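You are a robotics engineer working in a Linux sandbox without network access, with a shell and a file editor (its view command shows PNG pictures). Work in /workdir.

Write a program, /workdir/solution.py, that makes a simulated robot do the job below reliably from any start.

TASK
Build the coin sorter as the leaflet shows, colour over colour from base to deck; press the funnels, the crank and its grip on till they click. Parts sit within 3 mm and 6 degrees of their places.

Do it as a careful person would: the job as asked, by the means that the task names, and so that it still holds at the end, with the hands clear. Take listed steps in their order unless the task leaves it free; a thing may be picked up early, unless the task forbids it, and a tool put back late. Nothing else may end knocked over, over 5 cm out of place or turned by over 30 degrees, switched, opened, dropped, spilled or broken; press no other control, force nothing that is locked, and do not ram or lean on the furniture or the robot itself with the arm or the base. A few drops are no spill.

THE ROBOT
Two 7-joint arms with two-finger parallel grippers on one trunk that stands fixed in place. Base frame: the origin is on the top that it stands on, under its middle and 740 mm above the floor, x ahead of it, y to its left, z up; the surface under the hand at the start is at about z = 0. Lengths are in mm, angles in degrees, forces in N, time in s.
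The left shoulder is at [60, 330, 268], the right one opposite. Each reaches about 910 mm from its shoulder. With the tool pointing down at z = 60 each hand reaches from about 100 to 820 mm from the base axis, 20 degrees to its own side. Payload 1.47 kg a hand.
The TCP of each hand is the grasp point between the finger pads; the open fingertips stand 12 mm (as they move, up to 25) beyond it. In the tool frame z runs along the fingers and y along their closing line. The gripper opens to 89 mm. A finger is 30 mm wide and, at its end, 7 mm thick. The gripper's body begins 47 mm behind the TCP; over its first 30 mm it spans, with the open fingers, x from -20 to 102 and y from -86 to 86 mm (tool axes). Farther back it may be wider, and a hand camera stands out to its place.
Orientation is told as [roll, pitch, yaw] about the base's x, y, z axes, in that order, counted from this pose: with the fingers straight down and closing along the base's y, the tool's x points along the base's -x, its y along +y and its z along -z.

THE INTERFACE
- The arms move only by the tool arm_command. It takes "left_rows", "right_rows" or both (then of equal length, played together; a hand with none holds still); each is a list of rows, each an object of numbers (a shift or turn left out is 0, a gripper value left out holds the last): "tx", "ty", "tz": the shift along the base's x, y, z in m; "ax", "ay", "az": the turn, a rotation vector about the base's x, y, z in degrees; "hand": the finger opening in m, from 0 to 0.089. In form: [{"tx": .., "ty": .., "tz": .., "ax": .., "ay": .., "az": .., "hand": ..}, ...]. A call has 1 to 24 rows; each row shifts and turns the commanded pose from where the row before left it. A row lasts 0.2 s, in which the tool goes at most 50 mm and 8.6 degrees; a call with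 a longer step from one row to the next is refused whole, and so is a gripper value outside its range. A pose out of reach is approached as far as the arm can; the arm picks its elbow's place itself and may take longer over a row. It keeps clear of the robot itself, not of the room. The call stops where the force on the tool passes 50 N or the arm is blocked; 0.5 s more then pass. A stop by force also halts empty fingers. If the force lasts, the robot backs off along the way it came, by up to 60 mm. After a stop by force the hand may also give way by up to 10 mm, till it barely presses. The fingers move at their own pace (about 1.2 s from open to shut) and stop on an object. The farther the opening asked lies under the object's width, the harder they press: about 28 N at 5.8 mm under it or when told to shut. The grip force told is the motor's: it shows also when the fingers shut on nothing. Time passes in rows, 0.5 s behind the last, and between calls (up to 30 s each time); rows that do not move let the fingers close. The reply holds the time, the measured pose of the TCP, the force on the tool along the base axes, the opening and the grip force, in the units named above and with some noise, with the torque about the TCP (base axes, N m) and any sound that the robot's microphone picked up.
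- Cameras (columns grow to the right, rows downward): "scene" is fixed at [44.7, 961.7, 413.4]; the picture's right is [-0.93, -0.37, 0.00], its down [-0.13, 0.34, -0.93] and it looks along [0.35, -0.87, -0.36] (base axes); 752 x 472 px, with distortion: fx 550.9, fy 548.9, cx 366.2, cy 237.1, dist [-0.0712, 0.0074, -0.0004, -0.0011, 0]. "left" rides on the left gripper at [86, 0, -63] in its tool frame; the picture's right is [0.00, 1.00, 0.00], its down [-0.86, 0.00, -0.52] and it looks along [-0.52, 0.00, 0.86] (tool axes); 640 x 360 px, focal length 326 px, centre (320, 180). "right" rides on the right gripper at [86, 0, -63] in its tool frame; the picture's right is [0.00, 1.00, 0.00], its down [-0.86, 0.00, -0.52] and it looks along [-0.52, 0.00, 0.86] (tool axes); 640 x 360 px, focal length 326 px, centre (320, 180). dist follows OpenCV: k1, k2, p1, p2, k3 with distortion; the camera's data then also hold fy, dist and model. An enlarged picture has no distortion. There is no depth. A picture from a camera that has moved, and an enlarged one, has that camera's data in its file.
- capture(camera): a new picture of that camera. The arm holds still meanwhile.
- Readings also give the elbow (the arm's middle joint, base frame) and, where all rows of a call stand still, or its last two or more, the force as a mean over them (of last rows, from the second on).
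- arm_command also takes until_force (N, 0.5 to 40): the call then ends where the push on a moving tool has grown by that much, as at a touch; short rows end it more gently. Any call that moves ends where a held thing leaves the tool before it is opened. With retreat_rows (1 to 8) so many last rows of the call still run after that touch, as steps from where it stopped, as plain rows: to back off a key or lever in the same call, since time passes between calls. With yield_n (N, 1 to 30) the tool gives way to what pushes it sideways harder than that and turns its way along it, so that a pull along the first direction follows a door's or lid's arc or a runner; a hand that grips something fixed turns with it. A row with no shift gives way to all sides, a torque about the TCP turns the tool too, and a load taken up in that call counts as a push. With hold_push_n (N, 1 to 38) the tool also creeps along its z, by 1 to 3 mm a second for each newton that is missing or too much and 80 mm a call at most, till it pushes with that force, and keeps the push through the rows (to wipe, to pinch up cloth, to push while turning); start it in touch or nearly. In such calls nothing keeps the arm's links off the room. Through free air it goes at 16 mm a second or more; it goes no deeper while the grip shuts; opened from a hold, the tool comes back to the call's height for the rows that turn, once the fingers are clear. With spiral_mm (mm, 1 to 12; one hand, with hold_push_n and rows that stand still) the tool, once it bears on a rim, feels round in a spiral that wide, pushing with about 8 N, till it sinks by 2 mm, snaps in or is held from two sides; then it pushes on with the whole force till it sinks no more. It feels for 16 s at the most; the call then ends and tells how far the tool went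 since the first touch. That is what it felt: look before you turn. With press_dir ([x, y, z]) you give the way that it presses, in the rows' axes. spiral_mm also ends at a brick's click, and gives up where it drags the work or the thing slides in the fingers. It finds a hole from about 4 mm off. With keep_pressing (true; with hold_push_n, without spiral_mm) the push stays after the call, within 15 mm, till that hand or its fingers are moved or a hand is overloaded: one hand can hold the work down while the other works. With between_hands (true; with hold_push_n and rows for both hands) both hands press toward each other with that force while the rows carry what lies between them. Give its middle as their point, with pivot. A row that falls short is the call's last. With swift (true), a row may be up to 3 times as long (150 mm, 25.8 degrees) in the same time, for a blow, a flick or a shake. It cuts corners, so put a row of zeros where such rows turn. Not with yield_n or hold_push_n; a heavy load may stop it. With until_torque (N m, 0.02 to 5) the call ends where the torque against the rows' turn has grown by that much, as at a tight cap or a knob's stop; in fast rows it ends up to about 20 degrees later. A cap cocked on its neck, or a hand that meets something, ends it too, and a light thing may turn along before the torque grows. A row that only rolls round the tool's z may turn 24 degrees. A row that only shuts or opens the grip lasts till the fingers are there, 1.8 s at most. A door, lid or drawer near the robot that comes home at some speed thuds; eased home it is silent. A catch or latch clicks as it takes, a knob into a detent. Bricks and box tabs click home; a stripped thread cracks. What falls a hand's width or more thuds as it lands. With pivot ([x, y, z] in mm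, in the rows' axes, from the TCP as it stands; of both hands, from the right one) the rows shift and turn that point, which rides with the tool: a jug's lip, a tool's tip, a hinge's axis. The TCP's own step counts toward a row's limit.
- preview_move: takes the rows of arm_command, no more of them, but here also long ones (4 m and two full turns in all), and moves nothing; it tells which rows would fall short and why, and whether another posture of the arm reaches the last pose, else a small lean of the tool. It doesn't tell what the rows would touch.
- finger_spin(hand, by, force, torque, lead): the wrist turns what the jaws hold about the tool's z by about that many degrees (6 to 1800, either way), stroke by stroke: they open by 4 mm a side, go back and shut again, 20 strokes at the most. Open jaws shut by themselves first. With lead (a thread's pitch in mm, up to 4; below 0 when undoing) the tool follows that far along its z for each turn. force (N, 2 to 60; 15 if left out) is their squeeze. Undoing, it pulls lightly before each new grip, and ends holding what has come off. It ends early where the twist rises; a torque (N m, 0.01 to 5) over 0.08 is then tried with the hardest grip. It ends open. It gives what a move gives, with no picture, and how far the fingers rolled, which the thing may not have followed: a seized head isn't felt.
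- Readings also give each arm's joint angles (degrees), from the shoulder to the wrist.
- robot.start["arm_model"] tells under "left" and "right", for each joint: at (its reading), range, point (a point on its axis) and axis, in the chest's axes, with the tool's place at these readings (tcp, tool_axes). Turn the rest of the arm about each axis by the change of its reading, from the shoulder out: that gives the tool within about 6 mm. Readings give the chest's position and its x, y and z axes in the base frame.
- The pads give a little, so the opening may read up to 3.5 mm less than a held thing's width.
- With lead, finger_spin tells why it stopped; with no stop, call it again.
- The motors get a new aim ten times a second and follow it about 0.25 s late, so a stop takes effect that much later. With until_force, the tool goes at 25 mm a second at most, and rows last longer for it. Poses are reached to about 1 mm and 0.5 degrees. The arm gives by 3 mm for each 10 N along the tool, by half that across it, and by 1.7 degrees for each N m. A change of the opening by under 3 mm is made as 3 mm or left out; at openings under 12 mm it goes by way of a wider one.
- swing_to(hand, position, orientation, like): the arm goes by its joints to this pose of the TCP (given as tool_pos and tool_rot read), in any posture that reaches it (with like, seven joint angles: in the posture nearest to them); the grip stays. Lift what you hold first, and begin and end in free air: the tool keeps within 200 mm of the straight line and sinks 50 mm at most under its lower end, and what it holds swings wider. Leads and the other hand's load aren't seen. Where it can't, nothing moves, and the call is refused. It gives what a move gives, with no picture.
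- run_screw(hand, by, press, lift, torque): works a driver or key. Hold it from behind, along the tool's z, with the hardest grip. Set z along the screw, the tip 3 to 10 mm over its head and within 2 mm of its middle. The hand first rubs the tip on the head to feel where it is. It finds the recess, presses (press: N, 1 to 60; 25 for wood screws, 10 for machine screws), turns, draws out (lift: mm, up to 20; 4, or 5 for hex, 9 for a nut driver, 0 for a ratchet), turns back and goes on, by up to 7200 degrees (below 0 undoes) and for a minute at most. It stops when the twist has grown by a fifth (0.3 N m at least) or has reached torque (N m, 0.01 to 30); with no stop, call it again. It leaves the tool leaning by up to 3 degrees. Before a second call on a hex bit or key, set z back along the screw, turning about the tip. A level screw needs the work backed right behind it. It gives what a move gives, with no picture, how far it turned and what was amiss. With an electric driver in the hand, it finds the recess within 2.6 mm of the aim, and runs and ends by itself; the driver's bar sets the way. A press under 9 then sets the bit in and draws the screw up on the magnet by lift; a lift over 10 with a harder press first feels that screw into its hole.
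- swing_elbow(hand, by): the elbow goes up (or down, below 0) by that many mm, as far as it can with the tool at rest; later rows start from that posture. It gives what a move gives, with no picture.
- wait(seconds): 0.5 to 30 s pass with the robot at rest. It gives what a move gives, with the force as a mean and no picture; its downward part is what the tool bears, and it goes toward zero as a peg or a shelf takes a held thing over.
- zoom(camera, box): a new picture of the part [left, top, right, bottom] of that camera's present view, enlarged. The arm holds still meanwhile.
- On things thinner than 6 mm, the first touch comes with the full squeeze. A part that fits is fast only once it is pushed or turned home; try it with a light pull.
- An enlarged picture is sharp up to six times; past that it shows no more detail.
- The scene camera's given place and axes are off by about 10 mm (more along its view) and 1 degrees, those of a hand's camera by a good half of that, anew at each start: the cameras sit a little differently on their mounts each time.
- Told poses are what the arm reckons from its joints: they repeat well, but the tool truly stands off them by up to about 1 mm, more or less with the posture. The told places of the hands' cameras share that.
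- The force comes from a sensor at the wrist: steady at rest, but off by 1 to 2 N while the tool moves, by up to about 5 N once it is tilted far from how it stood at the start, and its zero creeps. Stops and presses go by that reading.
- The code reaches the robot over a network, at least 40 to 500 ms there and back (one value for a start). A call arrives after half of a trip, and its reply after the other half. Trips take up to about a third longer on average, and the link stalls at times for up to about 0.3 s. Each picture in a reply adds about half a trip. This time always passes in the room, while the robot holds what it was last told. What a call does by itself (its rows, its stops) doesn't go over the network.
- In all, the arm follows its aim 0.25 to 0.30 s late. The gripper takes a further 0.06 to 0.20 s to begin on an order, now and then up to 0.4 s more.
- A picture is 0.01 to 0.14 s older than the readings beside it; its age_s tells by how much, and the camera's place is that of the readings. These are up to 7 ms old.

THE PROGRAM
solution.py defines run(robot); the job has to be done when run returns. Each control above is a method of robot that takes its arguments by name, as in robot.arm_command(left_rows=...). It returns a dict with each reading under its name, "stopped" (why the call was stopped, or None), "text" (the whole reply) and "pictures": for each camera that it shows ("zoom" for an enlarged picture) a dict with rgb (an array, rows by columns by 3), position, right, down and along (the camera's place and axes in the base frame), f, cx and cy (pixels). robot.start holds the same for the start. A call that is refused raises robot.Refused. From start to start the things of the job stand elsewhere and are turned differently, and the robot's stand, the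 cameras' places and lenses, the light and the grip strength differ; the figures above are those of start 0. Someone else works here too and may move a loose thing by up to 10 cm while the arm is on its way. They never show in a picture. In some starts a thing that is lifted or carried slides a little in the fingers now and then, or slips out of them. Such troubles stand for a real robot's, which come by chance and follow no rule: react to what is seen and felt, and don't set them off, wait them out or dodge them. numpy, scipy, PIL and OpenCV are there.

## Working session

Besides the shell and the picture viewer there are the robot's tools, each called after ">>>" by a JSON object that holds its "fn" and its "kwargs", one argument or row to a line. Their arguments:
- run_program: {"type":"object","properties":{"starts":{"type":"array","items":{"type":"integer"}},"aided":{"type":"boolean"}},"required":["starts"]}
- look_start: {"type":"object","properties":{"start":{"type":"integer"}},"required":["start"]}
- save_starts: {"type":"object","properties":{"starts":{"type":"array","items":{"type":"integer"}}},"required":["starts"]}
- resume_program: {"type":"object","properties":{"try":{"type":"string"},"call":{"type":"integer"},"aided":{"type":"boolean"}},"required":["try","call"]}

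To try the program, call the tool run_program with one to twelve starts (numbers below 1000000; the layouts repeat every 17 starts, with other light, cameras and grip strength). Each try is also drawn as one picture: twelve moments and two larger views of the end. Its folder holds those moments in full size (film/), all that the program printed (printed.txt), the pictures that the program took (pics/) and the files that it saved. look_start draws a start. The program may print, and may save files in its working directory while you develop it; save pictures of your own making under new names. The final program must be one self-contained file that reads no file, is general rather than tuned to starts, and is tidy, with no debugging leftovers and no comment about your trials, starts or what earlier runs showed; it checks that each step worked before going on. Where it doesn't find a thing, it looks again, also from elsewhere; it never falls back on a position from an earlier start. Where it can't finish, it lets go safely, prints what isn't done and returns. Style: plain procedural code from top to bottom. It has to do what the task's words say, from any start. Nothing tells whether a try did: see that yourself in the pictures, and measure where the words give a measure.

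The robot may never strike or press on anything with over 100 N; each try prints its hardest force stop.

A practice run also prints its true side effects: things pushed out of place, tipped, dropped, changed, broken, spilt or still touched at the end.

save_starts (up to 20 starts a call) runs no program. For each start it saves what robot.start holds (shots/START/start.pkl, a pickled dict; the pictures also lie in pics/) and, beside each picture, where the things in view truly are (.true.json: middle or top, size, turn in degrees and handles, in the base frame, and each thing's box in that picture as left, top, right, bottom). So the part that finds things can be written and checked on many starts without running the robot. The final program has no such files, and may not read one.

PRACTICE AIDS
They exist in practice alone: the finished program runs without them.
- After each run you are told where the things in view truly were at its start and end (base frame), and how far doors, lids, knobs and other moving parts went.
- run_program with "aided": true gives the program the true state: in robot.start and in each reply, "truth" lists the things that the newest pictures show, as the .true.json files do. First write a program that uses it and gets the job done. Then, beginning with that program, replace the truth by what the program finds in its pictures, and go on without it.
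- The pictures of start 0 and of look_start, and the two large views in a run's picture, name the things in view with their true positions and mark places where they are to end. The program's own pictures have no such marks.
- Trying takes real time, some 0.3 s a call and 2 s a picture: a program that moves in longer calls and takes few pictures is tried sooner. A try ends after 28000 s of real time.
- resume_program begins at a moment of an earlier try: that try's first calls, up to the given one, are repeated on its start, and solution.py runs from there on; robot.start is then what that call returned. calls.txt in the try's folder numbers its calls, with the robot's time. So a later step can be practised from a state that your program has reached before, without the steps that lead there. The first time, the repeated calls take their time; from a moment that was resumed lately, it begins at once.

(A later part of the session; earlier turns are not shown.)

View /tmp/a.png

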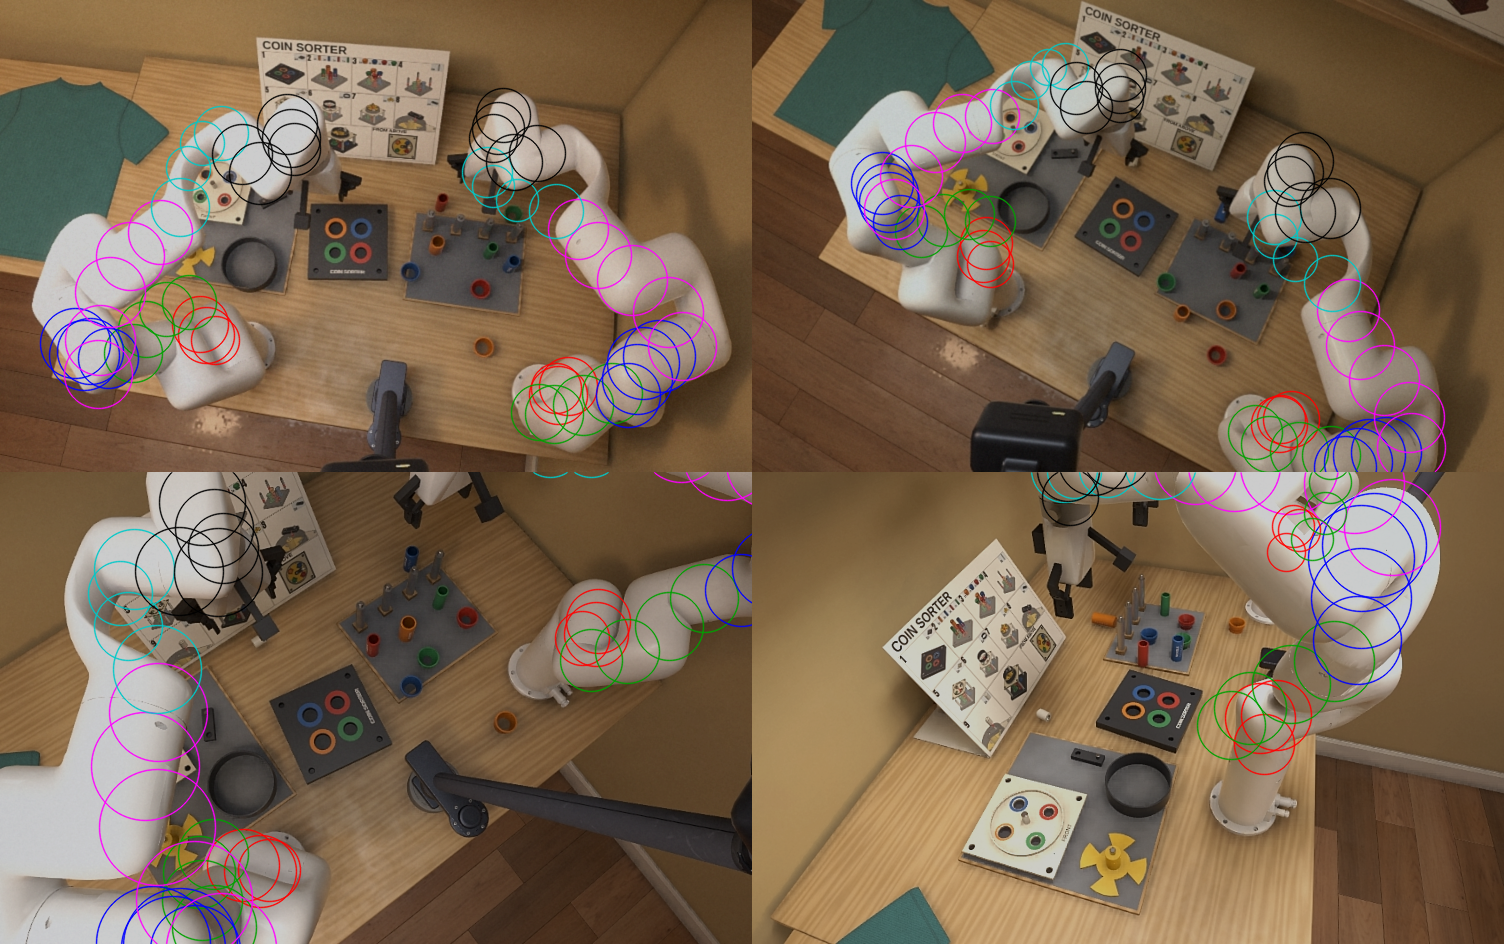

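```bash
cd /workdir && ls -la . dev dev/src runs && cat dev/src/a_shapes.py
```

```text
.:
total 40
drwxr-xr-x  7 agent agent 4096 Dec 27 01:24 .
drwxr-xr-x 22 root  root  4096 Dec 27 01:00 ..
drwxr-xr-x  3 agent agent 4096 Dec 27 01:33 dev
drwxr-xr-x  2 agent agent 4096 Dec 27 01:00 pics
drwxr-xr-x 10 agent agent 4096 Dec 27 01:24 runs
drwxr-xr-x 19 agent agent 4096 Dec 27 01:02 shots
-rw-r--r--  1 agent agent 7638 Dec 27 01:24 solution.py
drwxr-xr-x  3 agent agent 4096 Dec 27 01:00 start0

dev:
total 76
drwxr-xr-x 3 agent agent 4096 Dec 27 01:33 .
drwxr-xr-x 7 agent agent 4096 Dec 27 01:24 ..
-rw-r--r-- 1 agent agent  318 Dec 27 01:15 cal0.pkl
-rw-r--r-- 1 agent agent 1444 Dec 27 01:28 carve.py
-rw-r--r-- 1 agent agent 1730 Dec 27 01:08 kin.py
-rw-r--r-- 1 agent agent 2080 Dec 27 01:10 kin2.py
-rw-r--r-- 1 agent agent 2385 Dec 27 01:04 lib0.py
-rw-r--r-- 1 agent agent 5181 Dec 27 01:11 lib1.py
-rw-r--r-- 1 agent agent 6854 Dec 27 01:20 lib2.py
-rw-r--r-- 1 agent agent 1182 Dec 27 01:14 m1.py
-rw-r--r-- 1 agent agent 1430 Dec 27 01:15 m2.py
-rw-r--r-- 1 agent agent 2727 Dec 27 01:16 m3.py
-rw-r--r-- 1 agent agent 3115 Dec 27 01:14 meas.py
-rw-r--r-- 1 agent agent  725 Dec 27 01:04 mont.py
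-rw-r--r-- 1 agent agent 1209 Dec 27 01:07 ortho.py
-rw-r--r-- 1 agent agent  859 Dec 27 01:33 ovl.py
drwxr-xr-x 2 agent agent 4096 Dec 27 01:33 src

dev/src:
total 36
drwxr-xr-x 2 agent agent  4096 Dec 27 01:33 .
drwxr-xr-x 3 agent agent  4096 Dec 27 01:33 ..
-rw-r--r-- 1 agent agent  9058 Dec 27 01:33 a_shapes.py
-rw-r--r-- 1 agent agent 15500 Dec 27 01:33 b_arm.py

runs:
total 40
drwxr-xr-x 10 agent agent 4096 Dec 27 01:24 .
drwxr-xr-x  7 agent agent 4096 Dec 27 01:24 ..
drwxr-xr-x  4 agent agent 4096 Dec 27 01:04 002_start0
drwxr-xr-x  4 agent agent 4096 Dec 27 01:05 003_start0
drwxr-xr-x  4 agent agent 4096 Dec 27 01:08 004_start1
drwxr-xr-x  4 agent agent 4096 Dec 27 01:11 005_start1
drwxr-xr-x  4 agent agent 4096 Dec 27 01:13 006_start0
drwxr-xr-x  4 agent agent 4096 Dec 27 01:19 007_start0
drwxr-xr-x  4 agent agent 4096 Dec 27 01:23 008_start0
drwxr-xr-x  4 agent agent 4096 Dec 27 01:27 009_start0
"""Build the coin sorter from its kit, in the order that the leaflet shows.

Lengths are in mm, angles in degrees, forces in N. A pose is a 4 x 4 matrix.
"""
from types import SimpleNamespace as Record

import cv2
import numpy as np
from scipy.optimize import least_squares
from scipy.spatial.transform import Rotation


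class Setback(Exception):
    """A step did not work out; the text says why."""


# ---------------------------------------------------------------- poses

UP = np.array([0.0, 0.0, 1.0])


def turn(axis, angle):
    """Poses turned about x, y or z (axis 0, 1 or 2) by one angle or by an array of them."""
    angle = np.radians(np.asarray(angle, float))
    i, j = (axis + 1) % 3, (axis + 2) % 3
    pose = np.tile(np.eye(4), angle.shape + (1, 1))
    pose[..., i, i] = pose[..., j, j] = np.cos(angle)
    pose[..., j, i] = np.sin(angle)
    pose[..., i, j] = -np.sin(angle)
    return pose


def shift(x=0.0, y=0.0, z=0.0):
    pose = np.eye(4)
    pose[:3, 3] = x, y, z
    return pose


def varied(pose, change, pivot=(0, 0, 0)):
    """The pose shifted by change[:3] and turned by change[3:] about a point of its own."""
    centre = place(pose, np.asarray(pivot, float))
    spin = np.eye(4)
    spin[:3, :3] = Rotation.from_rotvec(change[3:], degrees=True).as_matrix()
    return shift(*(centre + change[:3])) @ spin @ shift(*-centre) @ pose


def place(pose, points):
    """Points of a pose's own frame in the outer frame; a stack of poses gives a stack of them."""
    origin = pose[..., :3, 3] if pose.ndim == 2 else pose[..., None, :3, 3]
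    return points @ np.swapaxes(pose[..., :3, :3], -1, -2) + origin


def norm(vectors):
    return np.sqrt((np.asarray(vectors) ** 2).sum(-1))


def unit(vectors):
    return vectors / np.maximum(norm(vectors), 1e-9)[..., None]


def angle_between(a, b):
    return np.degrees(np.arccos(np.clip((a * b).sum(-1), -1, 1)))


def around(radius, angles):
    angles = np.radians(np.asarray(angles, float))
    return np.stack([radius * np.cos(angles), radius * np.sin(angles)], -1)


inverse = np.linalg.inv
FINGERS_DOWN = turn(1, 180)


# ---------------------------------------------------------------- solids and the kit

def lathe(profile, at=(0, 0)):
    """A solid made by turning a closed (radius, height) outline about an upright axis."""
    profile = np.array(profile, float)
    low = np.r_[np.subtract(at, profile[:, 0].max()), profile[:, 1].min()]
    high = np.r_[np.add(at, profile[:, 0].max()), profile[:, 1].max()]
    return Record(outline=profile, axis=np.array(at, float), low=low, high=high)


def slab(outline, bottom, top):
    """A solid made by raising a closed (x, y) outline."""
    outline = np.array(outline, float)
    return Record(outline=outline, axis=None, low=np.r_[outline.min(0), bottom], high=np.r_[outline.max(0), top])


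def block(x0, x1, y0, y1, bottom, top):
    return slab([(x0, y0), (x1, y0), (x1, y1), (x0, y1)], bottom, top)


def thing(name, solids, pose=None, **more):
    low = np.min([s.low for s in solids], 0)
    high = np.max([s.high for s in solids], 0)
    return Record(name=name, solids=solids, pose=pose, low=low, high=high, middle=(low + high) / 2, **more)


def outline_distance(outline, points, closed_on_axis):
    """Signed distance of plane points from a closed outline."""
    x, y = points[:, 0], points[:, 1]
    nearest = np.full(len(points), np.inf)
    inside = np.zeros(len(points), bool)
    for (ax, ay), (bx, by) in zip(outline, np.roll(outline, -1, 0)):
        if closed_on_axis and ax == bx == 0:
            continue
        dx, dy = bx - ax, by - ay
        t = np.clip(((x - ax) * dx + (y - ay) * dy) / (dx * dx + dy * dy), 0, 1)
        nearest = np.minimum(nearest, (x - ax - t * dx) ** 2 + (y - ay - t * dy) ** 2)
        if dy:
            inside ^= ((ay > y) != (by > y)) & (x < ax + (y - ay) * dx / dy)
    return np.sqrt(nearest) * np.where(inside, -1, 1)


def distance(things, points, limit):
    """Signed distance of points from the nearest of the things, told up to the limit (one for each point)."""
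    flat = points.reshape(-1, 3)
    best = np.broadcast_to(limit, points.shape[:-1]).astype(float).ravel()
    if not len(flat):
        return best.reshape(points.shape[:-1])
    low, high = flat.min(0) - best.max(), flat.max(0) + best.max()
    for item in things:
        centre = place(item.pose, item.middle)
        half = np.abs(item.pose[:3, :3]) @ (item.high - item.middle)
        if (centre + half < low).any() or (centre - half > high).any():
            continue
        own = (flat - item.pose[:3, 3]) @ item.pose[:3, :3]
        for solid in item.solids:
            gap = np.maximum(solid.low - own, own - solid.high)
            near = np.flatnonzero(np.maximum(np.maximum(gap[:, 0], gap[:, 1]), gap[:, 2]) < best)
            if not len(near):
                continue
            if solid.axis is None:
                side, cap = outline_distance(solid.outline, own[near, :2], False), gap[near, 2]
                found = np.hypot(np.maximum(side, 0), np.maximum(cap, 0)) + np.minimum(np.maximum(side, cap), 0)
            else:
                found = outline_distance(solid.outline, np.c_[norm(own[near, :2] - solid.axis), own[near, 2]], True)
            best[near] = np.minimum(best[near], found)
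    return best.reshape(points.shape[:-1])


def surface(solids, spacing):
    """Points spread over the faces of the solids."""
    points = []
    for solid in solids:
        for a, b in zip(solid.outline, np.roll(solid.outline, -1, 0)):
            for u, v in np.linspace(a, b, int(norm(b - a) / spacing) + 1, endpoint=False):
                if solid.axis is None:
                    points += [(u, v, solid.low[2]), (u, v, solid.high[2])]
                else:
                    count = 4 * int(np.pi * u / spacing / 2 + 1) if u else 1
                    points += [(*xy, v) for xy in solid.axis + around(u, np.arange(count) * 360 / count)]
    return np.array(points)


# The sorter's frame: x to its right and y to its back, as the leaflet's view from above has them.
SOCKETS = {'green': (-30, -30), 'red': (30, -30), 'blue': (30, 30), 'orange': (-30, 30)}
TUBE_RADIUS = {'green': 12.45, 'red': 13.03, 'blue': 14.1, 'orange': 15.63}
CORNERS = [(-73, -73), (73, -73), (73, 73), (-73, 73)]
TRAY_TOP = 8.0
CRANK_ARM = 44.0


def part(kind, colour, solids, marks=(), period=0, two_ended=False):
    """A part of the kit, with its origin under its axis.

    marks are circles (x, y, z, radius) that show on it; period is the turn about its axis
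    after which it looks the same (0 where it is round).
    """
    name = f'{colour} {kind}' if kind in ('tube', 'funnel') else kind
    return thing(name, solids, kind=kind, colour=colour, marks=marks, period=period, two_ended=two_ended,
                 skin=surface(solids, 9.0), step=None)


def make_kit():
    """All parts, in the order of the leaflet."""
    rings = [(x, y, 21, r) for c, (x, y) in SOCKETS.items() for r in (25, TUBE_RADIUS[c] + 1.5)]
    kit = [part('base', 'dark', [block(-92, 92, -92, 92, 0, 21)],
                rings + [(x, y, 21, 6.3) for x, y in CORNERS], period=360)]
    for colour, r in TUBE_RADIUS.items():
        profile = [(r - 3.1, 0), (r - 0.6, 0), (r, 0.8), (r, 63.2), (r - 0.6, 64), (r - 3.1, 64)]
        kit.append(part('tube', colour, [lathe(profile)], two_ended=True))
    for colour, r in TUBE_RADIUS.items():
        profile = [(r + 1.2, 0), (r + 3.2, 0), (r + 3.2, 9), (22, 18), (22, 26), (19.4, 26), (r - 3.3, 9),
                   (r + 0.3, 8)]
        kit.append(part('funnel', colour, [lathe(profile)]))
    for _ in CORNERS:
        profile = [(0, 0), (4, 0), (5, 1), (5, 12), (9, 12), (9, 98), (5, 98), (5, 109), (4, 110), (0, 110)]
        kit.append(part('pillar', 'steel', [lathe(profile)], two_ended=True))
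    lip = lathe([(64.5, 6), (66.5, 6), (66.5, 12), (64.5, 12)])
    post = lathe([(0, 6), (6, 6), (6, 32.4), (4.4, 34), (0, 34)])
    marks = [(x, y, 6, 17) for x, y in SOCKETS.values()] + [(x, y, 5.3, 5.5) for x, y in CORNERS]
    kit.append(part('deck', 'cream', [block(-85, 85, -85, 85, 0, 6), lip, post], marks, period=360))
    profile = [(59.7, 0), (62.2, 0), (63, 0.8), (63, 35.2), (62.2, 36), (59.7, 36)]
    kit.append(part('hopper ring', 'dark', [lathe(profile)], two_ended=True))
    blade = [(57, -25.3), (57, -12.6), (57, 0), (57, 12.6), (57, 25.3), (29, 20), (29, 36.7), (29, 53.3), (29, 70)]
    star = [around(r, a + quarter) for quarter in (0, 90, 180, 270) for r, a in blade]
    hub = lathe([(0, 4), (13, 4), (13, 44), (5, 44), (5, 54), (4, 55), (0, 55)])
    kit.append(part('star wheel', 'yellow', [slab(star, 0, 4), hub], period=90))
    pin = lathe([(0, 12), (4, 12), (4, 21), (3.2, 22), (0, 22)], at=(CRANK_ARM, 0))
    kit.append(part('crank', 'dark', [block(-11, 54, -11, 11, 0, 12), pin], [(0, 0, 12, 6.4), (0, 0, 0, 6.4)],
                    period=360))
    profile = [(5.3, 0), (11, 0), (11, 26), (8, 30), (0, 30), (0, 11), (4.2, 11), (4.2, 1)]
    kit.append(part('grip', 'cream', [lathe(profile)]))
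    return kit
```

```bash
cd /workdir && cat dev/src/b_arm.py
```

```text
# ---------------------------------------------------------------- the arms

HANDS = ('right', 'left')
UPPER_ARM, FOREARM, WRIST = np.array([(52.5, 0, 293), (-77.5, 0, 342.5), (-76, 0, 247)])
# Balls (link, x, y, z, radius) that cover the right arm; the left one is its mirror image.
LINK_BALLS = np.array([
    (0, 0, 0, -70, 50), (0, 0, 0, 0, 54), (1, 0, 45, 0, 52), (1, 0, 82, 0, 50), (1, 0, 78, 60, 48),
    (1, 0, 40, 115, 50), (1, 0, 0, 165, 48), (2, -52, 0, -80, 48), (2, -25, 0, -35, 50), (2, 0, 5, 0, 50),
    (3, 0, -35, 0, 50), (3, 0, -76, 0, 48), (3, -45, -62, 35, 48), (3, -72, -25, 85, 48), (3, -77, 0, 135, 46),
    (3, -77, 0, 185, 44), (4, 0, -10, -115, 42), (4, 0, -52, -70, 32), (4, 0, -72, -30, 30), (4, 0, -62, 0, 38),
    (5, 0, -10, 0, 44), (5, 0, 28, 0, 44), (5, -76, 0, -10, 46), (5, -76, 0, 35, 44), (5, -76, 0, 75, 42)], float)
# Balls (x, y, z, radius) in the tool frame: the gripper's body, the box on its back and the camera.
PALM_BALLS = np.array([
    (0, -28, -70, 25), (0, 0, -70, 25), (0, 28, -70, 25), (0, -20, -105, 35), (0, 20, -105, 35),
    (0, -16, -138, 38), (0, 16, -138, 38), (0, -48, -165, 14), (0, 48, -165, 14), (-38, 0, -96, 25),
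    (-38, 0, -118, 25), (58, 0, -108, 14), (89, 0, -84, 23)], float)
OPEN = 88.0
ROOMY = 30.0


def fingertip(opening):
    """How far the fingertips stand beyond the TCP; they swing on links."""
    return np.sqrt(55 ** 2 - (opening / 2 - 9) ** 2) - 30


def finger_solids(opening):
    tip, y = fingertip(opening), opening / 2
    pieces = [(15, 0, 7, tip - 10, tip), (15, 0, 14, tip - 34, tip - 10), (12, -1, 19, tip - 52, tip - 34),
              (9, 4, 40, tip - 75, tip - 52)]
    return [block(-half, half, *sorted((side * (y + inner), side * (y + outer))), z0, z1)
            for half, inner, outer, z0, z1 in pieces for side in (-1, 1)]


def gripper_balls(opening):
    """Balls in the tool frame that cover the gripper at this opening; the fingers are set with points."""
    tip, balls = fingertip(opening), []
    for side in (-1, 1):
        for out, back in ((0, 0), (7, 0), (0, 9), (14, 10), (0, 20), (14, 20), (0, 33), (14, 33)):
            balls += [(x, side * (opening / 2 + out), tip - back, 0) for x in np.linspace(-15, 15, 7)]
        balls += [(0, side * (opening / 2 + out), tip - back, 12) for out, back in ((8, 44), (22, 58), (35, 72))]
    return np.vstack([PALM_BALLS, balls])


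def make_room():
    """What stands fixed, apart from the bench: the robot's feet and mast, and the room that the arms must keep to."""
    foot = lathe([(0, 0), (64, 0), (64, 11), (47, 12), (47, 200), (0, 200)])
    leads = block(-95, -40, -25, 25, 0, 70)
    stand = [lathe([(0, 0), (52, 0), (52, 85), (0, 85)]), block(-95, 75, -28, 28, 60, 115)]
    mast = lathe([(0, 0), (28, 0), (28, 1100), (0, 1100)])
    bounds = [block(-900, 1500, -1500, -485, -50, 1500), block(725, 1500, -1500, 1500, -50, 1500)]
    return [thing('foot', [foot, leads], shift(60, -330, 0)), thing('foot', [foot, leads], shift(60, 330, 0)),
            thing('stand', stand, np.eye(4)), thing('mast', [mast], shift(0, 0, 100) @ turn(1, -16)),
            thing('bounds', bounds, np.eye(4))]


def make_arm(start, name):
    model = start['arm_model'][name]
    side = np.sign(model['axis'][0][2])
    return Record(name=name, shoulder=np.add(start['chest position'], model['point'][1]),
                  signs=np.array([side, 1, side, 1, side, 1, side]), limits=np.array(model['range']),
                  balls=LINK_BALLS * [1, 1, side, 1, 1], mount=np.eye(4), calibrated=False,
                  load=None, grasp=None, aim=None)


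def link_poses(arm, joints):
    """The poses of the six links and of the tool, for one posture or a stack of them."""
    angles = np.asarray(joints, float) * arm.signs
    offsets = {0: arm.shoulder, 3: UPPER_ARM, 4: FOREARM, 6: WRIST}
    poses, pose = [], np.eye(4)
    for i in range(7):
        pose = pose @ shift(*offsets.get(i, (0, 0, 0))) @ turn(1 if i % 2 else 2, angles[..., i])
        poses.append(pose)
    poses[2] = poses[2] @ shift(*UPPER_ARM)
    poses[6] = poses[6] @ turn(2, 180)
    return poses


def postures(arm, tool, margin=7.0):
    """All postures that give this pose of the tool, found by going through the last joint's range."""
    def bearing(v, i, j):
        return np.degrees(np.arctan2(v[..., i], v[..., j]))

    last = np.arange(-174.0, 175.0, 3.0)
    wrist = tool @ turn(2, 180 - last) @ shift(*-WRIST)
    reach = wrist[:, :3, 3] - arm.shoulder
    upper, fore = norm(UPPER_ARM), norm(FOREARM)
    found = []
    with np.errstate(invalid='ignore'):
        bend = np.degrees(np.arccos((norm(reach) ** 2 - upper ** 2 - fore ** 2) / (2 * upper * fore)))
        elbow = bend + bearing(UPPER_ARM, 0, 2) - bearing(FOREARM, 0, 2)
        in_forearm = turn(1, -elbow)[:, :3, :3] @ UPPER_ARM + FOREARM
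        in_wrist = np.einsum('nij,ni->nj', wrist[:, :3, :3], reach)
        spread = np.degrees(np.arccos(in_forearm[:, 2] / np.hypot(in_wrist[:, 0], in_wrist[:, 2])))
        for pitch in (spread - bearing(in_wrist, 0, 2), -spread - bearing(in_wrist, 0, 2)):
            pitched = np.einsum('nij,nj->ni', turn(1, pitch)[:, :3, :3], in_wrist)
            roll = bearing(in_forearm, 1, 0) - bearing(pitched, 1, 0)
            rest = wrist @ turn(1, -pitch) @ turn(2, -roll) @ turn(1, -elbow)
            for k in (1, -1):
                first = bearing(k * rest[:, :, 2], 1, 0)
                third = np.degrees(np.arctan2(k * rest[:, 2, 1], -k * rest[:, 2, 0]))
                found.append(np.c_[first, k * np.degrees(np.arccos(rest[:, 2, 2])), third, elbow, roll, pitch, last])
    joints = (np.concatenate(found) * arm.signs + 180) % 360 - 180
    return joints[((joints > arm.limits[:, 0] + margin) & (joints < arm.limits[:, 1] - margin)).all(1)]


def arm_balls(arm, joints):
    """Centres (posture, ball, xyz) and radii of the balls of the links and the palm, and the tool's poses."""
    poses = link_poses(arm, np.atleast_2d(joints))
    centres = [place(poses[i], arm.balls[arm.balls[:, 0] == i, 1:4]) for i in range(6)]
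    centres.append(place(poses[6], PALM_BALLS[:, :3]))
    return np.concatenate(centres, 1), np.r_[arm.balls[:, 4], PALM_BALLS[:, 3]], poses[6]


def obstacles(job, without=()):
    """Everything whose place is known, except what the hands carry."""
    skip = [id(item) for item in without] + [id(arm.load) for arm in job.arms.values()]
    return [item for item in job.room + job.kit if item.pose is not None and id(item) not in skip]


def room_for(things, centres, radii, limit=ROOMY):
    """The least gap between each set of balls and the things or the bench."""
    gaps = np.minimum(distance(things, centres, radii + limit), centres[..., 2]) - radii
    return gaps.min(-1)


def arm_room(job, arm, joints):
    """For each posture, the least gap around the arm's links: to the room, the other arm and itself."""
    centres, radii, _ = arm_balls(arm, joints)
    link = np.r_[arm.balls[:, 0], np.full(len(PALM_BALLS), 6)]
    moving = (link >= 2) & (link <= 5)
    gap = room_for(obstacles(job), centres[:, moving], radii[moving])
    other = other_arm(job, arm)
    others, other_radii, tool = arm_balls(other, joints_of(job, other))
    others = np.concatenate([others, place(tool, np.array([(0, -30, -10), (0, 30, -10)]))], 1)
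    other_radii = np.r_[other_radii, 40, 40]
    pairs = [(link >= 2, others, other_radii + 15), (link >= 4, centres[:, link <= 2], radii[link <= 2]),
             (link == 6, centres[:, (link == 3) | (link == 4)], radii[(link == 3) | (link == 4)] - 10)]
    for own, fixed, fixed_radii in pairs:
        apart = norm(centres[:, own, None] - fixed[:, None]) - radii[own, None] - fixed_radii
        gap = np.minimum(gap, apart.min((1, 2)))
    return gap


def hand_balls(job, arm):
    """The gripper as it is now, with what it carries."""
    balls = gripper_balls(opening_of(job, arm))
    if arm.load is None:
        return balls
    skin = place(arm.grasp, arm.load.skin)
    return np.vstack([balls, np.c_[skin, np.zeros(len(skin))]])


def posture_cost(job, arm, joints):
    """Low for an upright elbow, a wrist that is not folded back, and joints clear of their ends and near at hand."""
    slack = np.minimum(joints - arm.limits[:, 0], arm.limits[:, 1] - joints)
    elbow_height = link_poses(arm, joints)[2][:, 2, 3]
    travel = np.abs(joints - joints_of(job, arm)) @ [1, 1, 1, 1, 1, 1, 0.25]
    return (np.maximum(25 - slack, 0).sum(1) + np.maximum(520 - elbow_height, 0) / 5 + travel / 12
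            + np.maximum(np.abs(joints[:, [0, 2, 4]]) - 90, 0).sum(1) / 3 + np.maximum(15 - joints[:, 5], 0) / 3)


def best_posture(job, arm, tools):
    """The best way to stand at the first of some poses so that the arm can go on through the others.

    Gives (cost, joints), or None.
    """
    first = postures(arm, tools[0])
    if not len(first):
        return None
    gap, current, drift = arm_room(job, arm, first), first, 0
    for tool in tools[1:]:
        options = postures(arm, tool)
        if not len(options):
            return None
        apart = norm(current[:, None] - options[None])
        current, drift = options[apart.argmin(1)], drift + apart.min(1)
        gap = np.minimum(gap, arm_room(job, arm, current))
    cost = (posture_cost(job, arm, first) + posture_cost(job, arm, current)) / 2 + (ROOMY - gap) * 1.5 + drift / 10
    cost[(gap < 6) | (drift > 45 * (len(tools) - 1))] = np.inf
    for refused in job.refused:
        cost[np.abs(first - refused).max(1) < 12] = np.inf
    best = cost.argmin()
    return (cost[best], first[best]) if np.isfinite(cost[best]) else None


# ---------------------------------------------------------------- talking to the robot

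def order(job, control, **arguments):
    """Call the robot and keep its readings and the sounds that it heard."""
    reply = getattr(job.robot, control)(**arguments)
    job.readings.update({key: value for key, value in reply.items() if key.startswith(HANDS)})
    job.sounds += ' ' + str(reply.get('heard', ''))
    for arm in job.arms.values():
        if arm.load is not None:
            arm.load.pose = tool_of(job, arm) @ arm.grasp
    return reply


def other_arm(job, arm):
    return next(other for other in job.arms.values() if other is not arm)


def joints_of(job, arm):
    return np.array(job.readings[arm.name + '_joint angles'], float)


def opening_of(job, arm):
    return float(job.readings[arm.name + '_grip_width'])


def force_of(job, arm):
    return np.array(job.readings[arm.name + '_contact_force'], float)


def tool_of(job, arm):
    roll, pitch, yaw = job.readings[arm.name + '_tool_rot']
    return shift(*job.readings[arm.name + '_tool_pos']) @ turn(2, yaw) @ turn(1, pitch) @ turn(0, roll) @ FINGERS_DOWN


def rows_between(start, goal, stride):
    step = goal[:3, 3] - start[:3, 3]
    spin = Rotation.from_matrix(goal[:3, :3] @ start[:3, :3].T).as_rotvec(degrees=True)
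    count = int(min(24, max(norm(step) / stride, norm(spin) / 4) + 1))
    values = np.r_[step / 1000, spin] / count
    return [dict(zip(('tx', 'ty', 'tz', 'ax', 'ay', 'az'), values.tolist()))] * count


def move(job, arm, goal, stride=20.0, **options):
    """Take the tool straight to a pose. Tells whether it went all the way without being stopped."""
    start = arm.aim
    reply = order(job, 'arm_command', **{arm.name + '_rows': rows_between(start, goal, stride)}, **options)
    tool = tool_of(job, arm)
    if not reply['stopped'] and 'short' not in reply['text']:
        arm.aim = goal
        return True
    arm.aim = tool
    if "row's line" in reply['text']:
        line = unit(goal[:3, 3] - start[:3, 3])
        arm.aim = shift(*(line * (line @ (tool - start)[:3, 3]))) @ start
    return False


def set_fingers(job, arm, opening):
    order(job, 'arm_command', **{arm.name + '_rows': [{'hand': float(np.clip(opening, 0, OPEN)) / 1000}]})


def swing_room(job, arm, balls, postures_on_way):
    tools = link_poses(arm, postures_on_way)[6]
    gaps = room_for(obstacles(job), place(tools, balls[:, :3]), balls[:, 3])
    return np.minimum(gaps, arm_room(job, arm, postures_on_way) + 10), tools


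def plan_swings(job, arm, goal):
    """Postures by way of which the arm gets to the goal, in clear swings of its joints; or None."""
    start, balls = joints_of(job, arm), hand_balls(job, arm)
    end_gaps, end_tools = swing_room(job, arm, balls, np.array([start, goal]))
    margin = min(20.0, end_gaps.min() - 2)
    lean = angle_between(end_tools[:, :3, 2], -UP).max() + 30

    def clear(a, b):
        way = np.linspace(a, b, int(np.abs(b - a).max() / 4) + 3)
        tools = link_poses(arm, way)[6]
        path = tools[:, :3, 3]
        if (norm(path - np.linspace(path[0], path[-1], len(path))).max() > 150
                or path[:, 2].min() < min(path[0, 2], path[-1, 2]) - 35
                or angle_between(tools[:, :3, 2], -UP).max() > lean):
            return False
        return all(swing_room(job, arm, balls, way[k::3])[0].min() >= margin for k in range(3))

    def straightened(path):
        if len(path) == 1:
            return []
        k = next(k for k in range(len(path) - 1, 0, -1) if k == 1 or clear(path[0], path[k]))
        return [path[k]] + straightened(path[k:])

    if clear(start, goal):
        return [goal]
    # Two trees of clear swings, first straight up from either end, then at random, until they meet.
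    trees = [[[start]], [[goal]]]
    rises = [(side, height) for height in (50, 100, 170) for side in (0, 1)]
    for attempt in range(400):
        side = attempt % 2
        if attempt < len(rises):
            options = postures(arm, shift(z=rises[attempt][1]) @ end_tools[side])
            if not len(options):
                continue
            target = options[norm(options - trees[side][0][0]).argmin()]
        else:
            target = start + (goal - start) * job.dice.random() + job.dice.normal(0, 10 + attempt / 8, 7)
            target = np.clip(target, arm.limits[:, 0] + 8, arm.limits[:, 1] - 8)
        branch = min(trees[side], key=lambda path: norm(path[-1] - target))
        target = branch[-1] + (target - branch[-1]) * min(1, 60 / max(norm((target - branch[-1])[:6]), 1))
        if not clear(branch[-1], target):
            continue
        trees[side].append(branch + [target])
        for facing in sorted(trees[1 - side], key=lambda path: norm(path[-1] - target))[:4]:
            if clear(target, facing[-1]):
                path = branch + [target] + facing[::-1]
                return straightened(path[::-1] if side else path)
    return None


def travel(job, arm, goal):
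    """Bring the arm to a posture through free air."""
    swings = plan_swings(job, arm, goal)
    if swings is None:
        job.refused.append(goal)
        raise Setback(f'the {arm.name} arm has no clear way')
    for joints in swings:
        tool = link_poses(arm, joints)[6]
        angles = Rotation.from_matrix((tool @ FINGERS_DOWN)[:3, :3]).as_euler('xyz', degrees=True)
        try:
            reply = order(job, 'swing_to', hand=arm.name, position=tool[:3, 3].tolist(),
                          orientation=angles.tolist(), like=joints.tolist())
        except job.robot.Refused:
            job.refused.append(goal)
            raise Setback(f'the {arm.name} arm refused the way')
        arm.aim = tool
        if reply['stopped']:
            arm.aim = tool_of(job, arm)
            job.refused.append(goal)
            raise Setback(f'the {arm.name} arm was stopped on its way')
```

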